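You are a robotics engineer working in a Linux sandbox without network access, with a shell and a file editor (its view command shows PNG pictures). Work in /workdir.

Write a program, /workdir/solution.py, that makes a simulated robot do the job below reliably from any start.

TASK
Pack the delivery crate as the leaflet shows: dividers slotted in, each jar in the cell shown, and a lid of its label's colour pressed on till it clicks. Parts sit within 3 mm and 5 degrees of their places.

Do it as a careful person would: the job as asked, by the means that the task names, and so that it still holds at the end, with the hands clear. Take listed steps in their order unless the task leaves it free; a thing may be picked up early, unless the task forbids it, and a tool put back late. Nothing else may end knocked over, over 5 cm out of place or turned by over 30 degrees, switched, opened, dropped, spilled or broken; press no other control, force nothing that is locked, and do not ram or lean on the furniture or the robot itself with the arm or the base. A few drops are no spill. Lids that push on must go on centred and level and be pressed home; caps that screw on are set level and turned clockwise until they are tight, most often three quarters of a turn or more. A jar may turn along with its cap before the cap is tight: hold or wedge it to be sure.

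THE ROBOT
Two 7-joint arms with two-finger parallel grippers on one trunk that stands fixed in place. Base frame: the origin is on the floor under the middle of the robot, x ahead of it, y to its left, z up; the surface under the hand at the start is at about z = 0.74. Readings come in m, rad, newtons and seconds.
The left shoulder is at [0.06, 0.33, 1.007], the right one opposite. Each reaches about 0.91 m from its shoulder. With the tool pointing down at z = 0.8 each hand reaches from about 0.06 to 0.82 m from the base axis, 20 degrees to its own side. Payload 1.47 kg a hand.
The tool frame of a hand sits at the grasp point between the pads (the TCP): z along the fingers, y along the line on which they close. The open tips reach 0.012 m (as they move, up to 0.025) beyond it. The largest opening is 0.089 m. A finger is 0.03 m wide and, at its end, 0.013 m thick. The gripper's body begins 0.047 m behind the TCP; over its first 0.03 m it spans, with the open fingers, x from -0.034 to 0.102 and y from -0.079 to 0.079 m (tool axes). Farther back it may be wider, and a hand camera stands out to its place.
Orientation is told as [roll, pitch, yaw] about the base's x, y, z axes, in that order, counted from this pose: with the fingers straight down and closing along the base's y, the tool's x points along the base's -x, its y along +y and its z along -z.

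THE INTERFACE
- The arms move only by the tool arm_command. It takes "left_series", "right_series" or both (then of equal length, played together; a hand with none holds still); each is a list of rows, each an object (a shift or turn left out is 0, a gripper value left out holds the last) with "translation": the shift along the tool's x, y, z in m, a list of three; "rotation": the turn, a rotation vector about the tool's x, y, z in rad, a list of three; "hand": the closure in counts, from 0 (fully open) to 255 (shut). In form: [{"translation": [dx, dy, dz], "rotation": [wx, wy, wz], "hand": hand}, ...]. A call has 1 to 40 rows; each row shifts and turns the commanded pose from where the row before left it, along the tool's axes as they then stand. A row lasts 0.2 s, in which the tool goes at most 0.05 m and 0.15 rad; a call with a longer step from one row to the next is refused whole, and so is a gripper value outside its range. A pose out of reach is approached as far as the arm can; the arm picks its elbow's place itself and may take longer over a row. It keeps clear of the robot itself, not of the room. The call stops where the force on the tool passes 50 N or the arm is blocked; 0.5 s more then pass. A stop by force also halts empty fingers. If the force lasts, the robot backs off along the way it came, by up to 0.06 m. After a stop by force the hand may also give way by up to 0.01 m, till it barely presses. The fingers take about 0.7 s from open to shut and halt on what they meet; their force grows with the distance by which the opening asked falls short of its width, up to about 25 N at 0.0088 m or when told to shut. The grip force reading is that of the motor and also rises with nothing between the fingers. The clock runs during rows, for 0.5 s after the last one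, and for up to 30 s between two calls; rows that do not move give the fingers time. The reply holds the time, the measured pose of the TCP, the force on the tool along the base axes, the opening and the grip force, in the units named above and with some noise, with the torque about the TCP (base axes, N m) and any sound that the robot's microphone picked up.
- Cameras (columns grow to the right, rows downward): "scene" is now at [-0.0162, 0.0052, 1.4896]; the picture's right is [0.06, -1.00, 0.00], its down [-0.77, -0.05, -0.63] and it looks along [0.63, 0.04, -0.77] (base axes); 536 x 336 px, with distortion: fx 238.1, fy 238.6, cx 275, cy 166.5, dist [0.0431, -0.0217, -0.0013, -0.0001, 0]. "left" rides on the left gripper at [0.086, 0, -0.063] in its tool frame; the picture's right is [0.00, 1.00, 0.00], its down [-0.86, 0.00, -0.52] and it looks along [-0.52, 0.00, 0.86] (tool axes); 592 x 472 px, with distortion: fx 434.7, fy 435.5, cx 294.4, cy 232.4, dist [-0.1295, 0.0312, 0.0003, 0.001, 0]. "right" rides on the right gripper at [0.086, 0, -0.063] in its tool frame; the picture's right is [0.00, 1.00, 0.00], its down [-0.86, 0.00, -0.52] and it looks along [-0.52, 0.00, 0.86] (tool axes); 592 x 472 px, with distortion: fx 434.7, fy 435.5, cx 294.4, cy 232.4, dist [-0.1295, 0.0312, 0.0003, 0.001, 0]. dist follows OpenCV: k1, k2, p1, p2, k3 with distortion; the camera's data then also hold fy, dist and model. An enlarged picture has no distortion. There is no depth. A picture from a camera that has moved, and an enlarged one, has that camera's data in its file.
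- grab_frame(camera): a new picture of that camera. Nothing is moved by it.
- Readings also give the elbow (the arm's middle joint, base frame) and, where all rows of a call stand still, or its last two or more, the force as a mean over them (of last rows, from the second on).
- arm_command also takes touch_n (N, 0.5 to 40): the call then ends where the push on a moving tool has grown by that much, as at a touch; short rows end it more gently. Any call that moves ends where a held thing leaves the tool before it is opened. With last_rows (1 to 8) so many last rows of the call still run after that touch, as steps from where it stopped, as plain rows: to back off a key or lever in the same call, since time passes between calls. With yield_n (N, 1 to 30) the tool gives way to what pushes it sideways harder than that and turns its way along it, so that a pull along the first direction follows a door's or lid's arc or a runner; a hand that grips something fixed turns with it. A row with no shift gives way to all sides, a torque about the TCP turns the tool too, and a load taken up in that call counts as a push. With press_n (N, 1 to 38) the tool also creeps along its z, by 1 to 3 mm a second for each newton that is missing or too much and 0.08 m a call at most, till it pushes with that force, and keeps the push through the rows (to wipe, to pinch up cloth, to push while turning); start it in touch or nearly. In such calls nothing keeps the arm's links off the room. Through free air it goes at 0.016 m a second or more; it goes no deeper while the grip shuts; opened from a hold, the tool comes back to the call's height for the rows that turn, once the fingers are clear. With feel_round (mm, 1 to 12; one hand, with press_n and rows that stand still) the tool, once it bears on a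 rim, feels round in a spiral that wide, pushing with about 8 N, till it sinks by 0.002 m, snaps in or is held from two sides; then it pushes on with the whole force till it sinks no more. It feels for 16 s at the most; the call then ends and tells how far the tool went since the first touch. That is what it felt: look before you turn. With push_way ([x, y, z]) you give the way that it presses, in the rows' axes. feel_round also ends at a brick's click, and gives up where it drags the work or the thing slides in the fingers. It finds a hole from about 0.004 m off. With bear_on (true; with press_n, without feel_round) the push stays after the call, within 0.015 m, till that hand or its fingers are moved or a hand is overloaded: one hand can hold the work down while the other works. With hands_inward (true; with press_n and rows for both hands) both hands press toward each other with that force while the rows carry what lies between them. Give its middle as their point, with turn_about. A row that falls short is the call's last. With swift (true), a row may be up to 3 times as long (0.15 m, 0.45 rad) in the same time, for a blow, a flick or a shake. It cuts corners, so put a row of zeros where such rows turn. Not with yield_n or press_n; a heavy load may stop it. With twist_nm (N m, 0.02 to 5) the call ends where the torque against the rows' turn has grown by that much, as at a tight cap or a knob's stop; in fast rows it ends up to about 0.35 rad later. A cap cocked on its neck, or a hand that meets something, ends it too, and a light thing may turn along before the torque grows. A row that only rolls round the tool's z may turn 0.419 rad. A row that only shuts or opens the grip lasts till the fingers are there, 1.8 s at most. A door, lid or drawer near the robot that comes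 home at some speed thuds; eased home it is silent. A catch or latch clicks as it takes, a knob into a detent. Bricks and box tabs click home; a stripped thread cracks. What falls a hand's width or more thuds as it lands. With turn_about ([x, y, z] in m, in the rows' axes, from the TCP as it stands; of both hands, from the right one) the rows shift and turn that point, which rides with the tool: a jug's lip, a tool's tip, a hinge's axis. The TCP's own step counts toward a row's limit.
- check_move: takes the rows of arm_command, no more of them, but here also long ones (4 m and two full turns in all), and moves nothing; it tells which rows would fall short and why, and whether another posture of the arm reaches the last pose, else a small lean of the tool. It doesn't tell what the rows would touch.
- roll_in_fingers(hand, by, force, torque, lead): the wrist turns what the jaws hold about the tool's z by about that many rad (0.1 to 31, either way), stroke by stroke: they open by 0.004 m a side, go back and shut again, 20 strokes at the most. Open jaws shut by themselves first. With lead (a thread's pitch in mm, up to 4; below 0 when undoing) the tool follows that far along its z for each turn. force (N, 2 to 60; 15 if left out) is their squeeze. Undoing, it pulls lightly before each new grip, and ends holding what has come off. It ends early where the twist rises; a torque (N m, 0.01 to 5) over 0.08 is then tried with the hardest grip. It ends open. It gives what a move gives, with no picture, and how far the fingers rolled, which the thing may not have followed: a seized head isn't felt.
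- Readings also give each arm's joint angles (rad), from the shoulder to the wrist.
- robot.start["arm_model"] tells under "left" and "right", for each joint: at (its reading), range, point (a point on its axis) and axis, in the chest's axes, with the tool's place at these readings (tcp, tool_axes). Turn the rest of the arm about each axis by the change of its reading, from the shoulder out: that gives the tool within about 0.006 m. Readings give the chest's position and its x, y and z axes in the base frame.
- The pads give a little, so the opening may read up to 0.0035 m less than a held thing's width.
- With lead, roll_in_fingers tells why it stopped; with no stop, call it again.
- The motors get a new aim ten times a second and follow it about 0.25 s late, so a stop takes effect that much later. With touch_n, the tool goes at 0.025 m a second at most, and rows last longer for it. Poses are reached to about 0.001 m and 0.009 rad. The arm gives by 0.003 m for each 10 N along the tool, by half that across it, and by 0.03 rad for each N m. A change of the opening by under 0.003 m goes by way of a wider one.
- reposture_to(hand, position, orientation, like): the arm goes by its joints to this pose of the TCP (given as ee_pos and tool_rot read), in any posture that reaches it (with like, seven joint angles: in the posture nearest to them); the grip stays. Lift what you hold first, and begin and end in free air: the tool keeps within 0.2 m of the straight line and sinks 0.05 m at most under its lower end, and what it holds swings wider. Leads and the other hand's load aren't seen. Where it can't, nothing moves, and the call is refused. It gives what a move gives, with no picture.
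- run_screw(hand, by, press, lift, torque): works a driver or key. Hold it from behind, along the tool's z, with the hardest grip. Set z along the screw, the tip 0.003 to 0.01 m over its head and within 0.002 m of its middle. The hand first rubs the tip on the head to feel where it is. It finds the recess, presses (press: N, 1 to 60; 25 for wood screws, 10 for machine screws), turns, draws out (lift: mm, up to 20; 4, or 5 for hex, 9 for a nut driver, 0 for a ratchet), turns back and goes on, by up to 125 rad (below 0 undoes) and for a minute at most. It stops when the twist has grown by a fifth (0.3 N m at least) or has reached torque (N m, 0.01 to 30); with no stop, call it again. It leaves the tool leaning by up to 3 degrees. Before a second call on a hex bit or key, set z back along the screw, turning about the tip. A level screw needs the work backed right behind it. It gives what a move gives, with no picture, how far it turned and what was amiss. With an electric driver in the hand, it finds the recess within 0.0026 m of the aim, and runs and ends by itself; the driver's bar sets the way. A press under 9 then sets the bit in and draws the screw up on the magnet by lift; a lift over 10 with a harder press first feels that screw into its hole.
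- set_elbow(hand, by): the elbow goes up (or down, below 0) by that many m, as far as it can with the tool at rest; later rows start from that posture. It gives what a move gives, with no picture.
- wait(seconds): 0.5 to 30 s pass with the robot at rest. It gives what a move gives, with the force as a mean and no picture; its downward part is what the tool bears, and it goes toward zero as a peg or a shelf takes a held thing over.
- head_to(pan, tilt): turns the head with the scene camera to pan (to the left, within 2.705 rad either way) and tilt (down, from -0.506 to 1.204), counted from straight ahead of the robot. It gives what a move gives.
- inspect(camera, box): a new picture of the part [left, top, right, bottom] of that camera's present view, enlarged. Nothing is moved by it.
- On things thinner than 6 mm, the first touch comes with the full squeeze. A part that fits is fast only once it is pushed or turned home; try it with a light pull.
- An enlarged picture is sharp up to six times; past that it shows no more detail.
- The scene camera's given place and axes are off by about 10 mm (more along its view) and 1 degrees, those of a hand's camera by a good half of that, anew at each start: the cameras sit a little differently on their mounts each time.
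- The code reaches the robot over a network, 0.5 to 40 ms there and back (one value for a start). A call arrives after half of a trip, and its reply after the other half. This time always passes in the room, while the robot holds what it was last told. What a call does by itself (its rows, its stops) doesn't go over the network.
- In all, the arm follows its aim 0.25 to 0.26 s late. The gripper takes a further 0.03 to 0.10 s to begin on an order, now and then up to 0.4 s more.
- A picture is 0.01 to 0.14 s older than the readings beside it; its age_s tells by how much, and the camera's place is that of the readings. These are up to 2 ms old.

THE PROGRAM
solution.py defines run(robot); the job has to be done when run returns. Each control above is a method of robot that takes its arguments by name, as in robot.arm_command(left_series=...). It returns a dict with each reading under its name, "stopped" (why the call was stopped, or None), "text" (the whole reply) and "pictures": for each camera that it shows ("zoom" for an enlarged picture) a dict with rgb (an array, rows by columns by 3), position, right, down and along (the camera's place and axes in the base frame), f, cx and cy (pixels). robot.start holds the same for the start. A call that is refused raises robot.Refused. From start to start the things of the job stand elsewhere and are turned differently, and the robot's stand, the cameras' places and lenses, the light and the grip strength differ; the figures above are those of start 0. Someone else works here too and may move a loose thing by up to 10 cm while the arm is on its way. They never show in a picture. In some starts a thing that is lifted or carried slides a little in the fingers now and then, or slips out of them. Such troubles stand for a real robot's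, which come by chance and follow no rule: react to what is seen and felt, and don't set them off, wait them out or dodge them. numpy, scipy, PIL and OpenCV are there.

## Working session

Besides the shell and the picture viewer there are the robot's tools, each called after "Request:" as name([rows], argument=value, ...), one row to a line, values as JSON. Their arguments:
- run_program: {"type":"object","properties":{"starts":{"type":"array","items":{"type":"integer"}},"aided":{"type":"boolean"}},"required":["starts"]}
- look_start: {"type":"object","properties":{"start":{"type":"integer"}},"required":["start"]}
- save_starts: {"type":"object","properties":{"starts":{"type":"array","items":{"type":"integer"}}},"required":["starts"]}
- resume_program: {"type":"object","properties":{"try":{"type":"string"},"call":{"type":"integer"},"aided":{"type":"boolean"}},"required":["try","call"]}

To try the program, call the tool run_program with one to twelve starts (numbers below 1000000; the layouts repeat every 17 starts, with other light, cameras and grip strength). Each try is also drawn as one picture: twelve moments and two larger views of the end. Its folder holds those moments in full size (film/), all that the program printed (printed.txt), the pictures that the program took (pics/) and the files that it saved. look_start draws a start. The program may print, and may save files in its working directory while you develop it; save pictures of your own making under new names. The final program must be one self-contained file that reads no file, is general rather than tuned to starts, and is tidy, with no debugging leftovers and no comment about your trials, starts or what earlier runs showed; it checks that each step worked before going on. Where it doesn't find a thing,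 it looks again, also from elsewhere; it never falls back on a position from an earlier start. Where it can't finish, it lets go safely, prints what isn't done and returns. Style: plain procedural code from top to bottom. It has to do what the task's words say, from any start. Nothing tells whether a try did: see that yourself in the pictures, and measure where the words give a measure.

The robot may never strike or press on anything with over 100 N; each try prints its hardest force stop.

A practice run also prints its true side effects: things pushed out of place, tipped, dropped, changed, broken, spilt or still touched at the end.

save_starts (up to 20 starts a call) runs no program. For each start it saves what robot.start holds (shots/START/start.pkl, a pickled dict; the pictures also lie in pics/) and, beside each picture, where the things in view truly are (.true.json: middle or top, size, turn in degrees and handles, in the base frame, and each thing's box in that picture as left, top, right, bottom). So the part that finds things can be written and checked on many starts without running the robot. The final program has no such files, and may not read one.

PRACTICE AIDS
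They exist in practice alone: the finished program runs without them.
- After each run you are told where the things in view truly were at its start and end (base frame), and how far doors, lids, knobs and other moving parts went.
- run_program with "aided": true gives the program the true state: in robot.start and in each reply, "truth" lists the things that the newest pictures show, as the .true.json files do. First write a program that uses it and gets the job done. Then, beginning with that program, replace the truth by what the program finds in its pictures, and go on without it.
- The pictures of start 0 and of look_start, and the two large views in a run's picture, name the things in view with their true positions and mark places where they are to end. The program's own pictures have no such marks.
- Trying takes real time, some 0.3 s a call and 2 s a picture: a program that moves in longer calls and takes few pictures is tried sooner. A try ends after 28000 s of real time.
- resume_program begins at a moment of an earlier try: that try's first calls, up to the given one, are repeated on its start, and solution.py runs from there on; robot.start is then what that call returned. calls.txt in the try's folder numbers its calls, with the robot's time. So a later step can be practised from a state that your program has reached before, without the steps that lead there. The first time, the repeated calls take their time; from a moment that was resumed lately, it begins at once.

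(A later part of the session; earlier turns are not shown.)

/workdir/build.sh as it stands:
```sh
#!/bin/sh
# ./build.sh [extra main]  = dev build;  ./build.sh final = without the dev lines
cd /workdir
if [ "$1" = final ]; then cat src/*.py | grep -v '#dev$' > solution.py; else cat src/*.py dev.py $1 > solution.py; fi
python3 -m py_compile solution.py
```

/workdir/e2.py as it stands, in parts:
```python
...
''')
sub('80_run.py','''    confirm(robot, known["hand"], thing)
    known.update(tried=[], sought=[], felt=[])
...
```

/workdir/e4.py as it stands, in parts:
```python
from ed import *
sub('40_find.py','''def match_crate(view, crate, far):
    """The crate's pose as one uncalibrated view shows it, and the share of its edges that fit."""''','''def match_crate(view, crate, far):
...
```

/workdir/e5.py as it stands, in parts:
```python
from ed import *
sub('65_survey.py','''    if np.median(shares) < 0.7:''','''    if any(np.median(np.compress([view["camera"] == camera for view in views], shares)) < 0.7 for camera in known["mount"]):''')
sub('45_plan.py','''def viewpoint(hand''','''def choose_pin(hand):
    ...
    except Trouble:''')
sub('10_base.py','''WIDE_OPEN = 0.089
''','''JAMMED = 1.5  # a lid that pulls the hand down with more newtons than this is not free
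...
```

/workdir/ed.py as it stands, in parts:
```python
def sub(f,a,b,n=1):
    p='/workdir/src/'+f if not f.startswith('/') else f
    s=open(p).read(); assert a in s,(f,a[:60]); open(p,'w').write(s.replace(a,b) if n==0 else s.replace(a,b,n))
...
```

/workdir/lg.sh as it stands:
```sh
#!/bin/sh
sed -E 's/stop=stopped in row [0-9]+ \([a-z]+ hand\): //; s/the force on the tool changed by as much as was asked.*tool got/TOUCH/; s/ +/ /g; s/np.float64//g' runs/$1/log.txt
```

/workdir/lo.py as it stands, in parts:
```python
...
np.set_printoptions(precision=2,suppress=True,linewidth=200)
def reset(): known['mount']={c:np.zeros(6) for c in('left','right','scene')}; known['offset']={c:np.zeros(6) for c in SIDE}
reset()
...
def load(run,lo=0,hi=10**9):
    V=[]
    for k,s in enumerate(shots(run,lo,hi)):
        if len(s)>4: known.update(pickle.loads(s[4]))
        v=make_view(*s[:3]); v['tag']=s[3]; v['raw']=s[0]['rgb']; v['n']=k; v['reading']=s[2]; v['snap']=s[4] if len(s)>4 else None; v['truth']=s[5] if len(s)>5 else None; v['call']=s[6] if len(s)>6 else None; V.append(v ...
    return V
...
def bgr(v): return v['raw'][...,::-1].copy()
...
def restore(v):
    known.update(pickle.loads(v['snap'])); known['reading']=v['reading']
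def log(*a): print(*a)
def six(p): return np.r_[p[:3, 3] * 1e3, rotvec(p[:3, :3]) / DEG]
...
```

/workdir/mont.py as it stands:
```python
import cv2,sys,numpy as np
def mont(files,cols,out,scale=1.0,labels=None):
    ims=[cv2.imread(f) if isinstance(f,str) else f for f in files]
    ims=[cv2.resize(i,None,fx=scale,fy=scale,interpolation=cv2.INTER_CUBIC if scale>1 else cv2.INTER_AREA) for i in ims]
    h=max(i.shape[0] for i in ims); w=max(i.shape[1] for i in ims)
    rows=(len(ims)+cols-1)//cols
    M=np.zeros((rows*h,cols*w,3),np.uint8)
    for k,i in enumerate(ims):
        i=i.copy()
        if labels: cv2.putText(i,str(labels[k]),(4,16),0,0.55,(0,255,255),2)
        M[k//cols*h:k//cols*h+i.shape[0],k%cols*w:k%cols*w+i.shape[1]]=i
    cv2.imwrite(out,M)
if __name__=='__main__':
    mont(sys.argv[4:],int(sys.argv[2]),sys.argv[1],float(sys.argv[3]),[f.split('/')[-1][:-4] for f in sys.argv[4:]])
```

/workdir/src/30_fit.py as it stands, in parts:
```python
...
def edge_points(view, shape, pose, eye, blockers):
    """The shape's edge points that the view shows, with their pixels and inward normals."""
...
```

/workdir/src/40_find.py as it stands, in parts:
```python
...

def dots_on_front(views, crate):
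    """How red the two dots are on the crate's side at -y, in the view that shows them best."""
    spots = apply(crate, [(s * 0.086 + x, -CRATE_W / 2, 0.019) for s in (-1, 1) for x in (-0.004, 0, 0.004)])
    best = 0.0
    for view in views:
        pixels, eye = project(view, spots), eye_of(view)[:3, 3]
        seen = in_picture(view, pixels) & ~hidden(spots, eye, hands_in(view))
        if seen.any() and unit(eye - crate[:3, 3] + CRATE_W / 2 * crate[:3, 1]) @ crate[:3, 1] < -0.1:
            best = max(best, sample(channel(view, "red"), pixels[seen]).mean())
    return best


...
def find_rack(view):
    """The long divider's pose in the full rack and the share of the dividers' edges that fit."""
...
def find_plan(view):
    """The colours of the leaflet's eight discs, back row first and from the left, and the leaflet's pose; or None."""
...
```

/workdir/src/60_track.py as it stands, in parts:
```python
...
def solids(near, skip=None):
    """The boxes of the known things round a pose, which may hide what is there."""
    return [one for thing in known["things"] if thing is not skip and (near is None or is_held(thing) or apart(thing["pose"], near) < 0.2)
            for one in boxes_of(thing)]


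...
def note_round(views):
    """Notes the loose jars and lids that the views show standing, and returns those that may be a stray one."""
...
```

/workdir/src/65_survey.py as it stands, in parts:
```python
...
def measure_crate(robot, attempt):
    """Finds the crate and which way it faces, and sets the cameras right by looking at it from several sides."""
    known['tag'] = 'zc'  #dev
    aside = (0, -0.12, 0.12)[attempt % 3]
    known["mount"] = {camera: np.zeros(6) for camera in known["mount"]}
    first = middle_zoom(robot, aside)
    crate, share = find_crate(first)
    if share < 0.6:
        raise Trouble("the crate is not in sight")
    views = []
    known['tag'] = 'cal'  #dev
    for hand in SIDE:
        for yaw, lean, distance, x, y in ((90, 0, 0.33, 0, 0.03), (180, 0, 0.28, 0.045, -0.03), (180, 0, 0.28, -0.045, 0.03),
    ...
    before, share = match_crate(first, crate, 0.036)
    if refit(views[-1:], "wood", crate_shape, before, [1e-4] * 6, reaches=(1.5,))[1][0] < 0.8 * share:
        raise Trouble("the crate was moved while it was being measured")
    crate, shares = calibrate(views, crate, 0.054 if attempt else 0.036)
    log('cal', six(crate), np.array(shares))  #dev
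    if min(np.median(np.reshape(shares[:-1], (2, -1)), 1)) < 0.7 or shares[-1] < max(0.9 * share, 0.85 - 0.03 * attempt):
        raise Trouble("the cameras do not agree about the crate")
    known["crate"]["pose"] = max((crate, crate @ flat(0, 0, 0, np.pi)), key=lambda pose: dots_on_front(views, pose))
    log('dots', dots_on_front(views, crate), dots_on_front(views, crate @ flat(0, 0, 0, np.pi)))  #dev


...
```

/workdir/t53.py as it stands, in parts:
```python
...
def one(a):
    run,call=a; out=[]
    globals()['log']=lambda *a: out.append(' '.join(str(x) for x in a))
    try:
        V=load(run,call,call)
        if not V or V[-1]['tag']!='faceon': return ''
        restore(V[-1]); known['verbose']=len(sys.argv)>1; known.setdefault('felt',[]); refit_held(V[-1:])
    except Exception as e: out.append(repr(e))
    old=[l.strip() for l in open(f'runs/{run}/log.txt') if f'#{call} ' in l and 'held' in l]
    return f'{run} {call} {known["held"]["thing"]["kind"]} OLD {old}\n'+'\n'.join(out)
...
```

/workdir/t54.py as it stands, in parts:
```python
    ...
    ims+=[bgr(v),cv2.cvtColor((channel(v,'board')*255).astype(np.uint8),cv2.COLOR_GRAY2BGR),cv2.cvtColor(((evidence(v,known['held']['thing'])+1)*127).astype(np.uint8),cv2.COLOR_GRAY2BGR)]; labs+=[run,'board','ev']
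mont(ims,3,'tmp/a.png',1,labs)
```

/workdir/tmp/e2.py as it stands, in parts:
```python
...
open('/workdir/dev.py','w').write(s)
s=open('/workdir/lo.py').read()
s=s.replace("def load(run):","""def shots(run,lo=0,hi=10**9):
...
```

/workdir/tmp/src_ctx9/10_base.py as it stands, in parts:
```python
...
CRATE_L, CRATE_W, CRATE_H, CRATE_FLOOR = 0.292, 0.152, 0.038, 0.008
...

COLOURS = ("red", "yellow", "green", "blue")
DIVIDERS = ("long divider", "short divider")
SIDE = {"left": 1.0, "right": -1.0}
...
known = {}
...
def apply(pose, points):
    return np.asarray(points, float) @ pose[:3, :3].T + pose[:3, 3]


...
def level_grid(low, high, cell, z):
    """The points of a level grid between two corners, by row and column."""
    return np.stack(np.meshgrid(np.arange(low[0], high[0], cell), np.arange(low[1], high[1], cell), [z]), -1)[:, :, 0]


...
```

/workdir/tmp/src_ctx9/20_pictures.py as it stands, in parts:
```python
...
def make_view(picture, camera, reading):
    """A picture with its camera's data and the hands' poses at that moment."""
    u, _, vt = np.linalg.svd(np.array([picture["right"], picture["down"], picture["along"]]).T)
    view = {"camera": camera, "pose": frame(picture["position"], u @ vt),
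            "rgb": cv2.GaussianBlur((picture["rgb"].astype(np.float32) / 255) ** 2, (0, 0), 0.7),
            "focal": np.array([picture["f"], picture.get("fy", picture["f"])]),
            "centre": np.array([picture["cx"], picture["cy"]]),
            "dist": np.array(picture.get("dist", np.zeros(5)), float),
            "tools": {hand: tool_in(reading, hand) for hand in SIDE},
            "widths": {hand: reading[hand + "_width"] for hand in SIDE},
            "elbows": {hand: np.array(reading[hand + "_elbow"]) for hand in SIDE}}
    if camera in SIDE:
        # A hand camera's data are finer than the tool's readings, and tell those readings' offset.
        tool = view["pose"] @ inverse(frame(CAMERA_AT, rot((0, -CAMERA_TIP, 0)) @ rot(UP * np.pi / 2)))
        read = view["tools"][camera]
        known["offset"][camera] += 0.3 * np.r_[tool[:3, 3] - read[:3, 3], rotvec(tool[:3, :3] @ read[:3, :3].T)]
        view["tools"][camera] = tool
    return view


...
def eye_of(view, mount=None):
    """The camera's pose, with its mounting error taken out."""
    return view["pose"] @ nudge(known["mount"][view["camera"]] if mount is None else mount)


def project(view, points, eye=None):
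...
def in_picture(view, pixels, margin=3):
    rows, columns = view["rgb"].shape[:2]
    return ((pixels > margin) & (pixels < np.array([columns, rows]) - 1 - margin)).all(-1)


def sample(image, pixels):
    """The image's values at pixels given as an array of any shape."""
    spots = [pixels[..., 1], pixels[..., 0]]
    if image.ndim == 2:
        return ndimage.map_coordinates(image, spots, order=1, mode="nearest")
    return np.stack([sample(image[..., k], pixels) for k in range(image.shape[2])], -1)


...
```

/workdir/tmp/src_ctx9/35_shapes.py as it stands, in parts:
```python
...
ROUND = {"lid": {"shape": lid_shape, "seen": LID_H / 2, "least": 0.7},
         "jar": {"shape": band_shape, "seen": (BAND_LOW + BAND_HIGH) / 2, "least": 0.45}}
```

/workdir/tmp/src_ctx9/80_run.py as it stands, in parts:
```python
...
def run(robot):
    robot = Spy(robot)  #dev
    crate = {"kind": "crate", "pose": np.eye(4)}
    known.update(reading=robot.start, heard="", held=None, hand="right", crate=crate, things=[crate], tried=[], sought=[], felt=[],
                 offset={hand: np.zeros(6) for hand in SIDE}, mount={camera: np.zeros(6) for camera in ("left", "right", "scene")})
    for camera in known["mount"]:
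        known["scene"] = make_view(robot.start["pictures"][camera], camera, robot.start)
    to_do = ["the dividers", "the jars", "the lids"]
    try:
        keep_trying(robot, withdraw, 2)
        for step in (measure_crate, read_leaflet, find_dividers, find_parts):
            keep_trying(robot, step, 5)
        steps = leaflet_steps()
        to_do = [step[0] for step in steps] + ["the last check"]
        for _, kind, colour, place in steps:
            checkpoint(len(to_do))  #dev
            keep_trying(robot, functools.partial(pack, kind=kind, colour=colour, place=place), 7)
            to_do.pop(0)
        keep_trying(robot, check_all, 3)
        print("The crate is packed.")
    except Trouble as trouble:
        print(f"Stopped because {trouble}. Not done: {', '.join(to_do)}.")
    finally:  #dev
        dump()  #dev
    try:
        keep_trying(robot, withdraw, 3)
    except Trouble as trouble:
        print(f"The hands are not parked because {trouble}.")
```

```bash
cd /workdir; cat dev.py | head -70; cat mk.sh
```

```text
import pickle, time, base64
SHOTS = []; STATES = {}
LOG = open('log.txt', 'w')
NC = [0]; TRUTH = [None]
def log(*a):
    print('%6.1f #%d' % (known['reading']['clock'], NC[0]), *a, file=LOG, flush=True)
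np.set_printoptions(precision=2, suppress=True, linewidth=200)
_mv = make_view
def make_view(picture, camera, reading):
    v = _mv(picture, camera, reading)
    SHOTS.append((dict(picture, rgb=cv2.imencode('.png', picture['rgb'])[1].tobytes()), camera, {k: x for k, x in reading.items() if k not in ('pictures', 'text')}, known.get('tag'), snap(), TRUTH[0], NC[0]))
    if len(SHOTS) >= 30: dump()
    return v
def snap():
    return pickle.dumps({k: x for k, x in known.items() if k not in ('reading', 'scene', 'robot')})
def checkpoint(name):
    STATES[NC[0]] = (name, snap())
def dump():
    pickle.dump(SHOTS, open('shots_%04d.pkl' % NC[0], 'ab')); SHOTS.clear(); pickle.dump(STATES, open('states.pkl', 'wb'))
def six(p):
    return np.r_[p[:3, 3] * 1e3, rotvec(p[:3, :3]) / DEG]
def diff(a, b):
    return np.r_[(a[:3, 3] - b[:3, 3]) * 1e3, rotvec(a[:3, :3] @ b[:3, :3].T) / DEG]
TEXT = open('text.txt', 'w')
class Spy:
    def __init__(s, r): s.r = r; s.start = r.start; s.Refused = r.Refused
    def __getattr__(s, n):
        def f(**k):
            NC[0] += 1
            o = getattr(s.r, n)(**k)
            print('#%d' % NC[0], n, {a: (len(b) if 'series' in a else b) for a, b in k.items()}, '\n', o['text'] if n not in ('grab_frame', 'inspect') else '', file=TEXT, flush=True)
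            if 'truth' in o and n in ('inspect', 'grab_frame'): TRUTH[0] = o['truth']
            return o
        return f
def st(h):
    r = known['reading']
    return 'stop=%s F=%s T=%s w=%.1f g=%.0f %s' % (r['stopped'], r.get(h + '_mean force', r[h + '_contact_force']), r[h + '_torque'], r[h + '_width'] * 1e3, r[h + '_grip_force'], {k: x for k, x in r.items() if 'sound' in k or 'felt' in k or 'heard' in k} or '')
#!/bin/sh
# ./mk.sh "{layout: jobs}" seed
cd /workdir; sed "s/LAYOUT_TABLE/$(cat tmp/layouts.txt)/" main_drop.py > tmp/main.py; echo "SCENARIO = $1; SEED = $2" >> tmp/main.py; ./build.sh tmp/main.py
```

```bash
cd /workdir; python3 - <<'E'
from ed import *
sub('20_pictures.py','''cv2.GaussianBlur((picture["rgb"].astype(np.float32) / 255) ** 2, (0, 0), 0.7),''','''cv2.GaussianBlur(((picture["rgb"] / 255) ** 2 * known["balance"][camera]).astype(np.float32), (0, 0), 0.7),''')
sub('40_find.py','''def dots_on_front(''','''def balance_colours(views, crate):
    """Notes the gains that take each camera's colour cast out, from how the crate's floor looks in it."""
    floor = apply(crate, level_grid((-0.1, -0.03), (0.1, 0.03), 0.005, CRATE_FLOOR).reshape(-1, 3))
    for camera, wood in WOOD.items():
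        pixels = [(view, project(view, floor)) for view in views if view["camera"] == camera]
        colours = np.vstack([sample(view["rgb"], spots[in_picture(view, spots)]) for view, spots in pixels]) + 1e-4
        known["balance"][camera] = wood / np.median(colours / colours[:, 1:2], 0)


def dots_on_front(''')
sub('10_base.py','''DIVIDERS = (''','''WOOD = {"scene": (1.68, 1, 0.39), "left": (1.66, 1, 0.44), "right": (1.6, 1, 0.47)}  # the crate's colour without a cast
DIVIDERS = (''')
sub('65_survey.py','''    log('dots', ''','''    balance_colours(views, crate)
    log('balance', *known["balance"].values())  #dev
    log('dots', ''')
sub('80_run.py','''                 offset={hand: np.zeros(6) for hand in SIDE}, mount={camera: np.zeros(6) for camera in ("left", "right", "scene")})
    for camera in known["mount"]:''','''                 offset={hand: np.zeros(6) for hand in SIDE}, mount={camera: np.zeros(6) for camera in CAMERAS},
                 balance={camera: np.ones(3) for camera in CAMERAS})
    for camera in CAMERAS:''')
sub('10_base.py','''COLOURS = (''','''CAMERAS = ("left", "right", "scene")
COLOURS = (''')
sub('65_survey.py','''{camera: np.zeros(6) for camera in known["mount"]}''','''{camera: np.zeros(6) for camera in CAMERAS}''')
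sub('/workdir/lo.py','''def reset(): known['mount']''','''def reset(): known['balance']={c:np.ones(3) for c in CAMERAS}; known['mount']''')
open('lo.py','a').write('''
def wb(run):
    """white balance for an old run"""
    known['balance']={c:np.ones(3) for c in CAMERAS}
    V=load(run,1,140 if run=='020_start175' else 62); restore(V[-1]); known['balance']={c:np.ones(3) for c in CAMERAS}
    balance_colours([v for v in V if v['tag'] in('zc','cal')],known['crate']['pose'])
''')
E
grep -n "known\[\"mount\"\]" src/*.py; cat > t56.py <<'E'
exec(open("lo.py").read())
from multiprocessing import Pool
def one(run):
    out=[]
    globals()['log']=lambda *a: out.append(' '.join(str(x) for x in a))
    res=run
    for bal in (0,1):
        known['balance']={c:np.ones(3) for c in CAMERAS}
        if bal: wb(run); res+='\n bal '+str(np.array(list(known['balance'].values()))[:,[0,2]].ravel())
        V=load(run,1,145 if '175' in run else 75)
        k=[i for i,v in enumerate(V) if v['tag']=='zf'][0]
        restore(V[k]); p=find_plan(V[k]); res+='\n  plan %s'%(''.join(c[0] for c in p[0]) if p else None)
        rack,share=find_rack(V[k+1]); res+=' rack %s %.2f'%(six(rack)[[0,1,5]],share)
        W=[v for v in V[k+2:k+9]]; restore(W[-1])
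        out.clear(); note_round(W)
        for kind in ROUND:
            res+=' '+kind+' '+' '.join(o.split()[2][0]+o.split()[3][1:] for o in out if 'found '+kind in o)
    return res
with Pool(2) as p:
    for o in p.imap(one,[r for r in sorted(os.listdir('runs')) if r[:3] in('020',)]+['017_start107','017_start114']): print(o,flush=True)
E
timeout 570 python3 t56.py
```

```text
src/20_pictures.py:31:    return view["pose"] @ nudge(known["mount"][view["camera"]] if mount is None else mount)
src/40_find.py:104:        known["mount"][camera] = x[4 + 6 * k:10 + 6 * k]
src/65_survey.py:31:    known["mount"] = {camera: np.zeros(6) for camera in CAMERAS}
020_start172
  plan yrgbgybr rack [640.94  11.98 -83.14] 0.98 lid g.96 r.92 r.91 b.90 b.89 y.88 y.85 g.83 jar b.79 b.78 y.70 r.70 g.64 y.60 r.60 g.59
 bal [0.99 1.   1.04 0.94 1.06 0.92]
  plan yrgbgybr rack [640.92  11.98 -83.14] 0.98 lid g.96 b.92 b.92 r.92 r.91 y.87 g.86 y.85 jar b.77 b.75 r.70 y.69 g.65 g.61 r.60 y.60
020_start174
  plan yrgbgybr rack [636.19 -40.2  -88.99] 0.99 lid b.93 b.92 r.89 y.88 g.87 y.87 r.87 g.86 jar b.81 b.78 g.73 y.73 y.68 r.66 g.66 r.65
 bal [0.92 1.03 0.99 0.97 0.96 0.99]
  plan yrgbgybr rack [636.2  -40.2  -88.98] 0.99 lid b.93 b.92 r.89 r.87 y.87 g.86 y.86 g.86 jar b.80 b.76 y.73 g.72 y.67 r.67 r.66 g.65
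020_start175
  plan yrgbgybr rack [586.13  54.06 -86.71] 0.80 lid b.99 g.96 r.93 b.91 r.91 y.91 y.90 g.82 g.70 jar b.84 r.78 r.73 y.69 b.64 y.64 g.58 y.56 g.50 r.47
 bal [1.02 1.03 1.09 0.96 1.24 0.89]
  plan yrgbgybr rack [586.09  54.02 -86.71] 0.79 lid b.99 g.97 b.93 r.92 r.88 g.87 y.86 y.81 jar b.90 r.77 r.70 y.68 y.63 g.61 b.59 g.57 y.53 g.46
020_start176
  plan yrgbgybr rack [642.11  57.78 -83.55] 0.98 lid b.99 r.91 b.91 r.90 y.88 y.88 g.83 g.82 jar b.87 b.85 r.72 r.71 g.69 g.69 y.61 y.51
 bal [0.98 1.05 1.1  1.01 1.02 1.06]
  plan yrgbgybr rack [642.11  57.78 -83.55] 0.98 lid b.99 b.91 r.89 r.89 y.88 y.87 g.87 g.85 jar b.87 b.85 r.71 r.70 g.69 g.69 y.62 y.53
020_start178
  plan yrgbgybr rack [592.79   8.04 -86.74] 0.99 lid b.99 r.92 r.92 y.91 b.86 y.85 g.83 g.82 jar r.75 b.74 y.70 b.70 y.65 r.63 g.51 g.46
 bal [1.09 0.94 1.07 0.91 1.23 0.84]
  plan yrgbgybr rack [592.76   8.06 -86.75] 0.99 lid b.99 b.92 r.92 r.92 g.87 g.86 y.86 y.85 jar r.74 b.72 y.67 b.65 r.63 y.62 g.60 g.55
020_start179
  plan yrgbgybr rack [646.44 -49.63 -90.02] 0.99 lid g.95 b.92 b.92 r.92 r.91 g.87 y.85 y.84 jar b.82 g.69 y.67 r.67 r.67 b.63 y.60 g.59
 bal [1.02 1.01 0.99 1.08 0.99 1.03]
  plan yrgbgybr rack [646.44 -49.63 -90.02] 0.99 lid g.95 b.91 r.91 b.90 r.90 g.86 y.86 y.86 jar b.81 g.68 y.67 r.67 b.67 r.66 y.60 g.58
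020_start180
  plan yrgbgybr rack [ 596.19 -101.18  -90.09] 0.95 lid b.99 r.91 r.91 b.89 y.88 y.87 g.83 g.80 jar b.79 r.77 b.74 r.66 y.62 g.61 b.57 g.53 y.46 y.45
 bal [1.11 0.87 1.06 0.88 1.08 0.89]
  plan yrgbgybr rack [ 596.2  -101.19  -90.09] 0.96 lid b.99 b.92 r.92 r.91 g.87 y.85 g.84 y.83 jar b.83 r.77 b.72 r.66 g.62 y.60 b.55 g.55 y.48
020_start181
  plan yrgbgybr rack [595.93  50.52 -89.98] 0.97 lid r.93 r.91 b.88 y.88 b.87 y.87 g.83 g.71 jar b.76 y.74 r.73 b.71 r.70 y.68 g.67 g.64
 bal [1.02 1.01 1.1  1.   1.11 0.94]
  plan yrgbgybr rack [595.91  50.52 -89.98] 0.97 lid r.91 b.91 b.91 r.89 g.87 y.86 y.86 g.81 jar b.80 b.76 y.74 r.73 r.69 y.68 g.67 g.67
020_start182
  plan yrgbgybr rack [644.4  -44.1  -87.98] 0.99 lid g.97 b.93 b.91 r.90 y.89 y.88 r.88 g.87 jar b.77 b.77 y.73 g.73 g.69 r.68 r.64 y.56
 bal [0.92 1.16 1.04 1.02 0.94 1.02]
  plan yrgbgybr rack [644.4  -44.1  -87.98] 0.99 lid g.96 b.91 r.89 y.89 y.89 r.89 b.88 g.84 jar b.81 b.77 y.75 g.70 r.68 g.68 r.65 y.56
020_start184
  plan yrgbgybr rack [636.99   6.57 -85.21] 0.99 lid b.95 b.95 r.92 g.91 g.90 r.87 y.86 y.82 jar b.89 r.70 b.67 g.67 r.67 y.65 g.64 y.62
 bal [0.96 1.1  0.94 1.13 0.97 1.11]
  plan yrgbgybr rack [637.     6.57 -85.21] 0.99 lid b.92 b.92 r.91 g.88 y.88 g.88 r.87 y.83 jar b.87 b.77 r.70 g.67 y.66 r.66 y.63 g.63
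020_start186
  plan yrgbgybr rack [596.67  -0.77 -90.11] 0.97 lid g.97 b.95 b.94 g.90 r.90 y.88 y.88 r.87 jar b.88 r.70 g.70 g.68 y.67 r.64 y.60 b.45
 bal [0.97 1.04 0.89 1.06 0.91 1.11]
  plan yrgbgybr rack [596.66  -0.82 -90.05] 0.97 lid g.97 r.91 b.90 b.90 y.89 y.88 r.88 g.85 jar b.85 b.72 r.71 y.68 g.68 g.67 r.65 y.61
020_start201
  plan yrgbgybr rack [637.97   8.1  -85.05] 0.98 lid b.97 b.97 g.93 g.92 r.90 r.87 y.85 y.83 jar b.88 r.74 r.74 g.68 y.67 b.65 g.61 y.60
 bal [0.89 1.19 0.85 1.2  0.93 1.11]
  plan yrgbgybr rack [637.98   8.09 -85.04] 0.98 lid b.91 r.91 b.91 y.88 r.88 g.87 g.87 y.84 jar b.90 r.74 r.74 b.73 g.69 y.68 y.61 g.58
017_start107
  plan yrgbgybr rack [586.95  51.47 -86.66] 0.98 lid b.00 g.98 b.96 r.92 g.90 r.87 y.87 y.85 jar r.78 b.73 g.71 r.70 g.68 y.66 y.64 b.57 y.56
 bal [0.91 1.12 0.98 1.05 0.87 1.16]
  plan yrgbgybr rack [586.98  51.44 -86.65] 0.98 lid b.99 g.97 r.91 b.91 r.89 y.88 y.87 g.86 jar b.87 r.78 g.71 r.71 g.68 y.68 y.65 b.63 y.55
017_start114
  plan yrgbgybr rack [644.52 -45.09 -87.83] 0.99 lid g.97 b.94 b.93 r.89 g.88 r.87 y.86 y.85 jar b.81 b.73 y.70 g.69 r.66 r.63 g.63 y.57
 bal [0.88 1.24 0.97 1.12 0.99 1.07]
  plan yrgbgybr rack [644.53 -45.09 -87.83] 0.99 lid g.97 b.92 b.89 r.88 y.88 y.88 r.87 g.86 jar b.79 b.78 y.72 g.68 r.66 r.63 g.63 y.58
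```

```bash
cd /workdir; sed -i "s/        V=load(run,call,call)/        wb(run); V=load(run,call,call)/" t53.py; python3 t53.py | sed -E 's/ +/ /g' | cut -c1-170 | grep -v moved
```

```text
16
020_start174 107 short divider OLD ['248.1 #107 held [-0.17 0.01 14.98 -0. 4.05 -0. ] [1.]']
 stay [0.95] 0.30
 held [-0.36 -0.03 -3. 0. 1.87 -0.02] [0.95]
020_start174 125 short divider OLD ['281.4 #125 held [ 0.21 -0. -0.19 -0. 0.1 -0. ] [0.97]']
 stay [0.97] 0.17
 held [ 0.12 -0.01 -16.54 -0. 0.47 0.01] [1.]
020_start174 142 short divider OLD ['314.5 #142 held [-0.2 0. 0.23 0. 0.04 -0. ] [1.]']
 stay [1.] 0.17
 held [ 0.09 -0. -16.73 0. -0.52 0.01] [1.]
020_start174 162 short divider OLD ['349.7 #162 held [ 0.09 -0. -0.08 -0. 0.08 -0. ] [1.]']
 stay [1.] 0.17
 held [ -0.06 -0.01 -16.46 -0. 0.54 0.01] [1.]
020_start174 179 short divider OLD ['382.2 #179 held [-0.09 -0. 0.09 -0. -0.1 -0. ] [0.97]']
 stay [0.97] 0.17
 held [ 0.14 -0. -16.77 -0. -0.51 0.01] [1.]
020_start174 200 short divider OLD ['421.0 #200 held [ 0.01 0. 0.24 0. 0.07 -0. ] [1.]']
 stay [1.] 0.17
 held [ -0.34 -0.02 -15.53 -0. 0.83 0.01] [1.]
020_start174 217 short divider OLD ['454.7 #217 held [ 0.05 -0. -0.23 -0. 0.15 -0. ] [1.]']
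 stay [1.] 0.17
 held [ 0.68 0.01 -17.97 0. -1.36 0. ] [1.]
020_start175 187 long divider OLD ['549.2 #187 held [-6.61 -0.01 -2.49 -0. -1.65 0. ] [0.56]']
 stay [0.37] 0.34
 held [-6.6 -0.01 -2.48 -0. -1.65 0. ] [0.55]
020_start175 204 long divider OLD ['580.3 #204 held [-9.57 -0.03 0.18 0. 0.31 0.01] [0.62]']
 stay [0.53] 0.38
 held [-4.58 -0. 0.22 -0. 0.36 -0.01] [0.55]
020_start175 220 long divider OLD ['608.6 #220 held [-1.42 0.01 -0.59 0.01 0.34 -0.03] [0.66]']
 stay [0.66] 0.38
 held [-1.42 0.01 -0.6 0.01 0.34 -0.03] [0.66]
020_start175 319 short divider OLD ['878.8 #319 held [ 8.02 0.01 -3.5 0. 1.25 -0.01] [0.93]']
 stay [0.6] 0.17
 held [ 8.01 0.01 -3.5 0. 1.25 -0.01] [0.93]
020_start175 337 short divider OLD ['907.6 #337 held [ 1.31 0.01 17.2 0. -3.49 -0. ] [0.97]']
 stay [0.93] 0.25
 held [ 0.64 0. -0.58 0. -0.07 0.01] [0.93]
020_start175 344 short divider OLD ['926.6 #344 held [ 0.09 -0.01 0.75 -0. 0.48 0. ] [1.]']
 stay [1.] 0.15
 held [ 0.09 -0.01 0.73 -0. 0.47 0. ] [1.]
020_start175 351 short divider OLD ['946.1 #351 held [-0.09 0. -0.19 0. 0.12 -0. ] [1.]']
 stay [1.] 0.13
 held [-0.1 0. -0.21 0. 0.12 -0. ] [1.]
020_start180 225 short divider OLD ['476.1 #225 held [-0.02 0.02 0.48 0. -0.21 -0. ] [0.98]']
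 stay [0.96] 0.22
 held [-0.02 0.02 0.48 0. -0.21 -0. ] [0.96]
020_start184 85 long divider OLD ['204.6 #85 held [ 0.22 0.04 -5.55 0.03 -0.02 -0.03] [0.96]']
 stay [0.6] 0.42
 held [ 0.21 -0.01 -5.47 0.03 0.02 -0.01] [0.96]
```

```bash
cd /workdir; for s in 172 174 176 178 179 180 181 182 184 186 201; do echo "== $s"; ./lg.sh 020_start$s | grep -E "TROUBLE|SLIP|moved\?|CRATE NOW|aside|shove |pin" | cut -c1-130; ./lg.sh 020_start$s | grep PLACED | awk '{printf "%s ", $(NF-1)}'; echo; ./lg.sh 020_start$s | tail -1 | cut -c1-20; done
```

```text
== 172
 652.4 #329 TROUBLE the fingers did not close on the lid None snap
1118.9 #557 aside [629.46 309.69 744. 0. 0. 0. ]
0.7 0.8 0.8 0.6 0.5 0.5 1.0 0.5 0.9 2.4 1.6 1.3 1.1 0.5 0.4 0.9 0.3 0.8 1.9 1.3 0.7 0.7 
1458.8 #737 FINAL gr
== 174
 411.1 #195 TROUBLE the divider did not go into its slots None 
1299.6 #667 aside [570.57 259.58 744. 0. 0. 0. ]
0.8 0.8 0.2 1.1 0.3 0.5 0.6 0.4 1.0 0.9 1.2 0.6 0.3 0.3 0.6 1.0 1.5 0.6 0.2 0.3 1.5 
1648.0 #842 PLACED l
== 176
1098.2 #556 shove lid [ 721.98 -355.15 742.21 -0.07 -0.95 0. ] [-0.71 0.71 0. ] 0.025 right [ 756.64 -389.07 754.16] 0.0
1192.6 #599 shove lid [ 735.69 -159.99 742.34 0.25 -0.25 0. ] [-0.71 -0.71 0. ] 0.025 right [ 770.4 -126.11 757.72] 14.32394487827
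0.2 0.9 0.5 0.3 0.6 0.4 0.8 0.4 0.2 1.3 0.8 0.4 0.4 1.1 1.2 0.8 0.8 1.1 1.5 1.4 1.4 1.5 
1298.5 #650 short [-
== 178
 655.5 #329 TROUBLE the fingers did not close on the lid None snap
1087.5 #541 SLIP jar [434.08 105.33 851.88 0.25 -0.09 0.02] the held thing left the tool; the commanded pose is now the measured o
1087.5 #541 TROUBLE it slipped out of the fingers stopped in row 9 (left hand): the held thing left the tool; the commanded pose i
1.1 0.4 1.0 0.6 1.1 0.2 0.4 0.6 1.2 0.8 0.4 0.9 0.6 0.7 0.3 1.0 1.6 1.6 0.7 0.5 1.1 7.6 1.0 1.4 
1587.4 #773 short [ 
== 179
 536.1 #260 TROUBLE the jar is not where it was None 
1095.6 #533 shove lid [ 465.78 -468.35 742.88 0.55 0.53 0. ] [0.97 0.26 0. ] 0.025 right [ 419.07 -481.18 754.74] 0.0
1180.0 #569 shove lid [ 713.84 -468.59 741.9 0.47 -0.82 -0. ] [-0.5 0.87 0. ] 0.025 right [ 738.59 -510.24 757.56] 14.323944878270
1345.3 #648 SLIP lid [ 814.2 -271.81 855.2 -0.02 -0. -0.05] the held thing left the tool; the commanded pose is now the measured o
1345.3 #648 TROUBLE it slipped out of the fingers stopped in row 1 (right hand): the held thing left the tool; the commanded pose 
1438.0 #678 SLIP lid [ 832.51 -268.73 855.88 0.28 -0.13 175.37] the held thing left the tool; the commanded pose is now the measur
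1438.0 #678 TROUBLE it slipped out of the fingers stopped in row 11 (right hand): the held thing left the tool; the commanded pose
0.4 0.6 0.3 0.3 0.6 0.2 0.4 1.2 1.4 0.5 0.7 0.4 1.2 0.7 0.4 0.9 1.1 0.4 0.8 2.0 0.5 
1611.9 #752 FINAL ye
== 180
 362.5 #181 SLIP short divider [ 586.99 -111.8 879.97 0.14 -0.05 -108.97] the held thing left the tool; the commanded pose is now 
 362.5 #181 TROUBLE it slipped out of the fingers stopped in row 7 (right hand): the held thing left the tool; the commanded pose 
1.0 1.0 0.6 1.1 0.7 0.8 0.7 1.4 2.3 0.5 0.5 1.3 0.8 0.2 0.3 0.8 0.6 2.3 0.7 1.9 1.1 0.5 0.3 
1514.2 #782 FINAL gr
== 181
 395.9 #196 TROUBLE the jar is not where it was None 
1094.9 #534 shove lid [ 419.8 -352.04 743.16 0.01 0.18 0. ] [0.87 0.5 0. ] 0.025 right [ 378.07 -376.64 754.74] 1.4787793323740617
1.3 0.3 1.0 0.8 0.5 0.6 0.5 0.5 0.9 0.6 0.3 1.4 0.4 0.2 1.5 0.4 0.3 2.7 1.0 0.8 0.8 
1385.5 #681 FINAL gr
== 182
 888.6 #455 aside [615.36 260.67 744. 0. 0. 0. ]
1075.4 #552 shove lid [ 471.35 -456.01 743.47 0.34 -0.11 0. ] [0.87 0.5 0. ] 0.025 right [ 429.57 -480.65 755.14] 8.53773646251593
1099.7 #562 shove lid [ 476.87 -453.1 743.41 1.55 0.33 0. ] [0.87 0.5 0. ] 0.025 right [ 435.13 -477.91 755.66] 1.7075472925031877
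1236.2 #628 shove lid [ 479.61 -262.89 743.33 1.38 0.67 -0. ] [ 0.5 -0.87 0. ] 0.025 right [ 456.01 -220.59 755.56] 0.0
0.7 0.1 0.5 0.2 0.8 0.3 0.2 0.4 0.6 0.6 0.9 0.9 0.7 0.9 0.4 0.4 1.0 0.9 1.3 1.5 
1383.6 #695 FINAL gr
== 184
 694.2 #352 pin [ 561.55 -360.17 775.29] 51.566201561774086 18
1299.1 #616 TROUBLE the lid is not where it was None snap
1545.4 #732 shove lid [ 473.71 -400.91 742.52 0.09 0.43 0. ] [0.97 0.26 0. ] 0.025 right [ 426.98 -413.68 754.22] 0.0
0.6 1.1 1.0 0.5 0.4 0.4 1.0 0.3 1.2 0.5 0.7 1.2 0.3 1.4 0.1 0.2 1.1 0.5 2.2 0.3 0.5 
1625.1 #773 FINAL ye
== 186
0.9 0.9 0.9 0.2 1.0 0.2 0.3 0.3 0.9 0.7 1.3 1.1 0.6 0.3 0.1 1.6 1.0 0.2 1.1 0.9 
1198.4 #615 FINAL re
== 201
 677.3 #347 pin [ 561.81 -359.69 775.29] 51.566201561774086 18
 835.4 #385 SLIP lid [ 654.42 -454. 783.72 0.08 -0.23 0.33] the held thing left the tool; the commanded pose is now the measured o
 835.4 #385 TROUBLE it slipped out of the fingers stopped in row 5 (right hand): the held thing left the tool; the commanded pose 
 940.8 #426 pin [ 563.53 -366.14 775.29] 51.566201561774086 18
 999.5 #439 SLIP lid [ 668.3 -495.99 798.02 5.65 8.34 73.92] the held thing left the tool; the commanded pose is now the measured 
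1001.2 #440 TROUBLE the left hand caught on something stopped in row 6 (right hand): the held thing left the tool; the commanded p
1685.6 #777 shove lid [ 487.54 -422.07 741.82 0.24 0.19 0. ] [0.97 0.26 0. ] 0.025 right [ 440.81 -434.85 753.46] 0.0
1.1 0.8 0.6 0.8 0.6 0.5 0.3 2.1 0.6 0.8 3.2 0.9 1.1 0.4 0.4 0.2 0.2 0.2 1.3 1.1 0.7 4.4 6.7 0.3 
1830.2 #853 FINAL ye
```

```bash
cd /workdir; for s in 172 178; do ./lg.sh 020_start$s | grep -B7 -A3 "did not close" | cut -c1-190; done; echo; ./lg.sh 020_start178 | grep -B9 -A12 "PLACED.* 7.6 " | cut -c1-170; echo;  ./lg.sh 020_start201 | grep -B9 -A32 "PLACED.* 4.4 " | cut -c1-170
```

```text
 628.6 #319 thing lid [-0.52 -0.23 0.04 -0. -0. 0. ] [0.87 0.96] z 815.0
 628.6 #319 PLACED lid yellow [-0.71 0.59 0.13 -0. -0. ] 0.9 0.0
 636.7 #321 thing lid [-0.5 0.07 0.45 0.71 -0.28 0. ] [0.93] z 742.4
 636.7 #321 tray [ 0.31 0.4 -0.13] [1.]
 636.7 #321 grasp lid red right [ 602.5 -234.93 765.95] lean 0 yaw -128 room 8.0
 644.9 #325 thing lid [ 0.34 0.75 1.8 -0. -0.11 -0. ] [0.88] z 744.2
 652.4 #329 shut [-0.2 -0.07 0.45] stop=None F=[-0.39, 0.1, 0.84] T=[-0.01, -0.01, -0.03] w=0.1 g=18 
 652.4 #329 TROUBLE the fingers did not close on the lid None snap
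 659.9 #333 crate [-0.02 -0.06 0.02] [0.89]
 659.9 #334 tray left [607.05 314.36 740. -0. -0. -0.09] 0.93
 659.9 #335 tray right [ 607.56 -317.26 740. -0. -0. -0.19] 1.00
 630.6 #319 thing lid [-0.78 -0.55 0.03 -0. -0. 0. ] [0.84 0.93] z 815.0
 630.6 #319 PLACED lid yellow [ 0.8 -0.86 0.15 -0. 0. ] 1.2 0.0
 639.7 #321 thing lid [-3.63 1.75 0.01 -0.03 -0.66 -0. ] [0.91] z 742.0
 639.7 #321 tray [-0.23 0.57 0.04] [1.]
 639.7 #321 grasp lid red right [ 530.37 -392.25 765.51] lean 0 yaw -112 room 8.0
 648.1 #325 thing lid [ 0.59 1.05 1.85 -0.22 -0.22 -0. ] [0.86] z 743.9
 655.5 #329 shut [0.65 0.01 1.36] stop=None F=[0.16, 0.02, 0.05] T=[-0.03, -0.01, 0.02] w=0.1 g=20 
 655.5 #329 TROUBLE the fingers did not close on the lid None snap
 664.1 #333 short [-2.19 -2.38 1.01 -0.1 0.07 0.01] [-0.695, -0.595, 0.01, 2.335, 0.005, 1.4, -2.258]
 665.6 #335 crate [-0.06 -0.07 -0.01] [0.9]
 665.6 #336 tray left [555.64 314.97 740. -0. 0. 0.01] 1.00

1516.1 #740 thing lid [-4.46 6.59 -0. -0. 0. -0. ] [0.94] z 815.0
1516.1 #740 FINAL yellow [-5.79 -5.31 0.15]
1516.1 #740 thing lid [ 0.44 0.68 0. -0. 0. -0. ] [1.] z 815.0
1516.1 #740 FINAL green [-0.93 0.66 0.16]
1516.1 #740 thing lid [ 0.13 0.69 0. -0. -0. -0. ] [0.97] z 815.0
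1516.1 #740 FINAL green [-2.11 0.75 0.14]
1525.2 #742 short [ 1.16 2.83 -2.57 -0.02 -0.09 -0.06] [0.766, 0.744, 0.325, 0.965, -0.403, 1.566, -1.051]
1526.7 #745 crate [0.14 0.31 0.03] [0.89 0.94]
1526.7 #745 thing lid [-0.11 -0.48 0.02 -0. -0. 0. ] [0.88 0.97] z 815.0
1526.7 #745 PLACED lid yellow [-5.3 -5.42 0.17 -0. 0. ] 7.6 0.0
1526.7 #745 grasp lid yellow left [498.68 111.05 838.54] lean 0 yaw 142 room 2.4
1538.5 #747 short [ 2.64 -1.82 0.7 -0.22 0.1 0.16] [0.03, -0.691, -0.501, 2.316, -0.318, 1.457, -1.909]
1548.4 #752 thing lid [-0.04 -0.14 0.01 -0. 0. 0. ] [0.89] z 815.0
1555.5 #756 shut [ 0.24 0.23 -0.25] stop=None F=[0.08, -0.07, 0.23] T=[0.02, -0.01, 0.06] w=54.4 g=28 
1560.9 #761 down [ 0.04 -0.09 0.38 -0.31 -0.05 0.06] False True ol got F=[0.1, 0.1, -0.2] T=[-0.04, 0.0, -0.05] w=54.4 g=28 
1569.5 #767 crate [ 0.06 0.23 -0.02] [0.88 0.69]
1569.5 #767 thing lid [-1.03 -0.02 0.02 -0. 0. 0. ] [0.86 0.86] z 815.0
1569.5 #767 PLACED lid yellow [ 0.23 -0.97 0.16 -0. 0. ] 1.0 0.0
1580.1 #771 crate [ 0.12 -0.16 -0.03] [0.93 0.97]
1580.1 #771 thing lid [-0.4 -0.72 0.02 -0. -0. 0. ] [0.81 0.92] z 815.0
1580.1 #771 PLACED lid green [-1.39 0.35 0.16 -0. 0. ] 1.4 0.0
1587.4 #773 short [ 2.28 2.07 2.3 -0.12 -0.21 0.19] [0.007, -0.695, -0.478, 2.321, -0.302, 1.457, -1.913]

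1729.2 #797 shut [ 1.65 -0.26 -1.25] stop=None F=[-0.22, -0.27, 0.2] T=[0.0, 0.0, 0.01] w=54.3 g=25 
1737.4 #802 held [ 0.33 0.47 0.85 -0.18 0.32 -0. ] [0.89]
1737.4 #802 crate [-0.09 -0.01 -0.08] [0.75 0.88]
1749.1 #809 press [0. 0.] [-0.08 0.13 0.78 0.14 -0.26 0.09] w=54.3 g=25 {'heard': 'snap'}
1750.5 #810 press 12 [0.92 0.53 0.68] .01, 0.03, -0.05] w=54.3 g=25 
1757.7 #816 moved [ 0.01 5.39 -0. 0. 0. 0.04] [0.76 0.84] [0.6 0.89]
1757.7 #816 crate [-0.02 5.4 0.05] [0.76 0.84]
1757.7 #816 moved [ 0.1 -2.56 0.05 -0. 0. -0. ] [0.84 0.83] [0.18 0.17]
1757.7 #816 thing lid [-0.62 -5.42 0.05 -0. 0. -0. ] [0.84 0.83] z 815.0
1757.7 #816 PLACED lid green [-4.42 -0.47 0.09 0. 0. ] 4.4 0.0
1757.7 #816 grasp lid green right [533.58 -86.9 838.55] lean 0 yaw -53 room 1.2
1770.7 #820 thing lid [ 0.29 -0.8 0.01 -0. 0. 0. ] [0.89] z 815.1
1777.8 #824 shut [ 0.79 -1.4 0.3 ] stop=None F=[0.02, -0.06, 0.0] T=[0.02, 0.0, 0.0] w=55.1 g=25 
1781.5 #827 down [ 0.35 0.04 0.1 -0.07 0.09 0. ] False True ool got F=[0.1, 0.5, 1.0] T=[-0.01, 0.0, -0.04] w=55.1 g=25 
1792.7 #833 moved [-0.04 -5.66 0. 0. 0. -0.02] [0.8 0.85] [0.58 0.8 ]
1792.7 #833 crate [-0.1 -5.59 -0.01] [0.8 0.85]
1792.7 #833 moved [-0.35 4.56 0.04 0. -0. -0. ] [0.48 0.92] [0.15 0.13]
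1792.7 #833 thing lid [ 0.02 6.63 0.04 0. 0. -0. ] [0.48 0.92] z 815.0
1792.7 #833 PLACED lid green [ 6.65 -0.29 0.09 0. 0. ] 6.7 0.0
1792.7 #833 grasp lid green right [533.36 -81.43 838.54] lean 0 yaw -120 room 1.1
1805.8 #837 thing lid [-0.12 -0.44 0.02 -0. 0. 0. ] [0.75] z 815.1
1812.9 #841 shut [0.9 0.44 0.76] stop=None F=[0.28, 0.03, 0.16] T=[-0.01, 0.0, 0.0] w=54.5 g=25 
1817.2 #844 down [ 0.01 0.43 -0.39 -0.06 0.13 0. ] False True ol got F=[-0.5, -0.6, 1.3] T=[-0.02, 0.01, 0.0] w=54.5 g=25 
1825.3 #850 crate [ 0.03 0.15 -0.08] [0.88 0.9 ]
1825.3 #850 thing lid [-0.17 -0.15 0.01 0. 0. -0. ] [0.91 0.78] z 815.0
1825.3 #850 PLACED lid green [0.25 0.22 0.05 0. 0. ] 0.3 0.0
1830.2 #852 crate [0.21 0.31 0.07] [0.86]
1830.2 #853 crate [-0.09 -0.21 0.01] [0.89]
1830.2 #853 thing lid [ 0.61 0.15 0. -0. 0. -0. ] [0.95] z 815.0
1830.2 #853 FINAL blue [ 0.7 -1.53 0.08]
1830.2 #853 thing lid [ 0.61 0.39 0. 0. -0. -0. ] [0.95] z 815.0
1830.2 #853 FINAL blue [ 1.17 -0.92 0.08]
1830.2 #853 thing lid [ 0.75 0.1 0. 0. 0. -0. ] [0.89] z 815.0
1830.2 #853 FINAL green [-0.18 -1.6 0.05]
1830.2 #853 thing lid [ 0.4 0.29 -0. 0. 0. 0. ] [0.94] z 815.0
1830.2 #853 FINAL green [ 0.54 -0.18 0.05]
1830.2 #853 thing lid [ 0.76 0.43 0. -0. -0. -0. ] [0.96] z 815.0
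1830.2 #853 FINAL red [ 1.05 -1.72 0.08]
1830.2 #853 thing lid [ 0.15 0.58 -0. -0. 0. 0. ] [0.93] z 815.0
1830.2 #853 FINAL red [0.45 1.18 0.07]
1830.2 #853 thing lid [ 0.35 1.38 0. -0. -0. -0. ] [0.98] z 815.0
1830.2 #853 FINAL yellow [ 1.07 -0.13 0.09]
```

```bash
cd /workdir; cat > t57.py <<'E'
exec(open("lo.py").read())
run='020_start201'; wb(run)
ims=[];labs=[]
for lo,hi in ((815,816),(832,833)):
    V=load(run,lo-1,hi)[-2:]; restore(V[-1]); c=known['crate']
    for v in V:
        im=cv2.resize(bgr(v),None,fx=1.35,fy=1.35); 
        for pose,col in ((c['pose'],(255,0,255)),):
            for p in edge_points(v,crate_shape,pose,eye_of(v),solids(pose,c))[1]:
                x,y=np.round((p+.5)*1.35-.5).astype(int); im[y,x]=col
        ims.append(im); labs.append(str(v['call']))
mont(ims,2,'tmp/a.png',1,labs)
E
python3 t57.py; grep -h "moved" runs/0{17,20}_*/log.txt -A1 | grep -B1 " crate \[" | grep -v "^--" | sed -E 's/ +/ /g' | head -80
```

```text
 987.5 #468 moved [-8. -2.03 0. 0. -0. -0.19] [0.15] [0.11]
 987.5 #468 crate [-7.24 -2.06 -1.24] [0.15]
1757.7 #816 moved [ 0.01 5.39 -0. 0. 0. 0.04] [0.76 0.84] [0.6 0.89]
1757.7 #816 crate [-0.02 5.4 0.05] [0.76 0.84]
1792.7 #833 moved [-0.04 -5.66 0. 0. 0. -0.02] [0.8 0.85] [0.58 0.8 ]
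1792.7 #833 crate [-0.1 -5.59 -0.01] [0.8 0.85]
```

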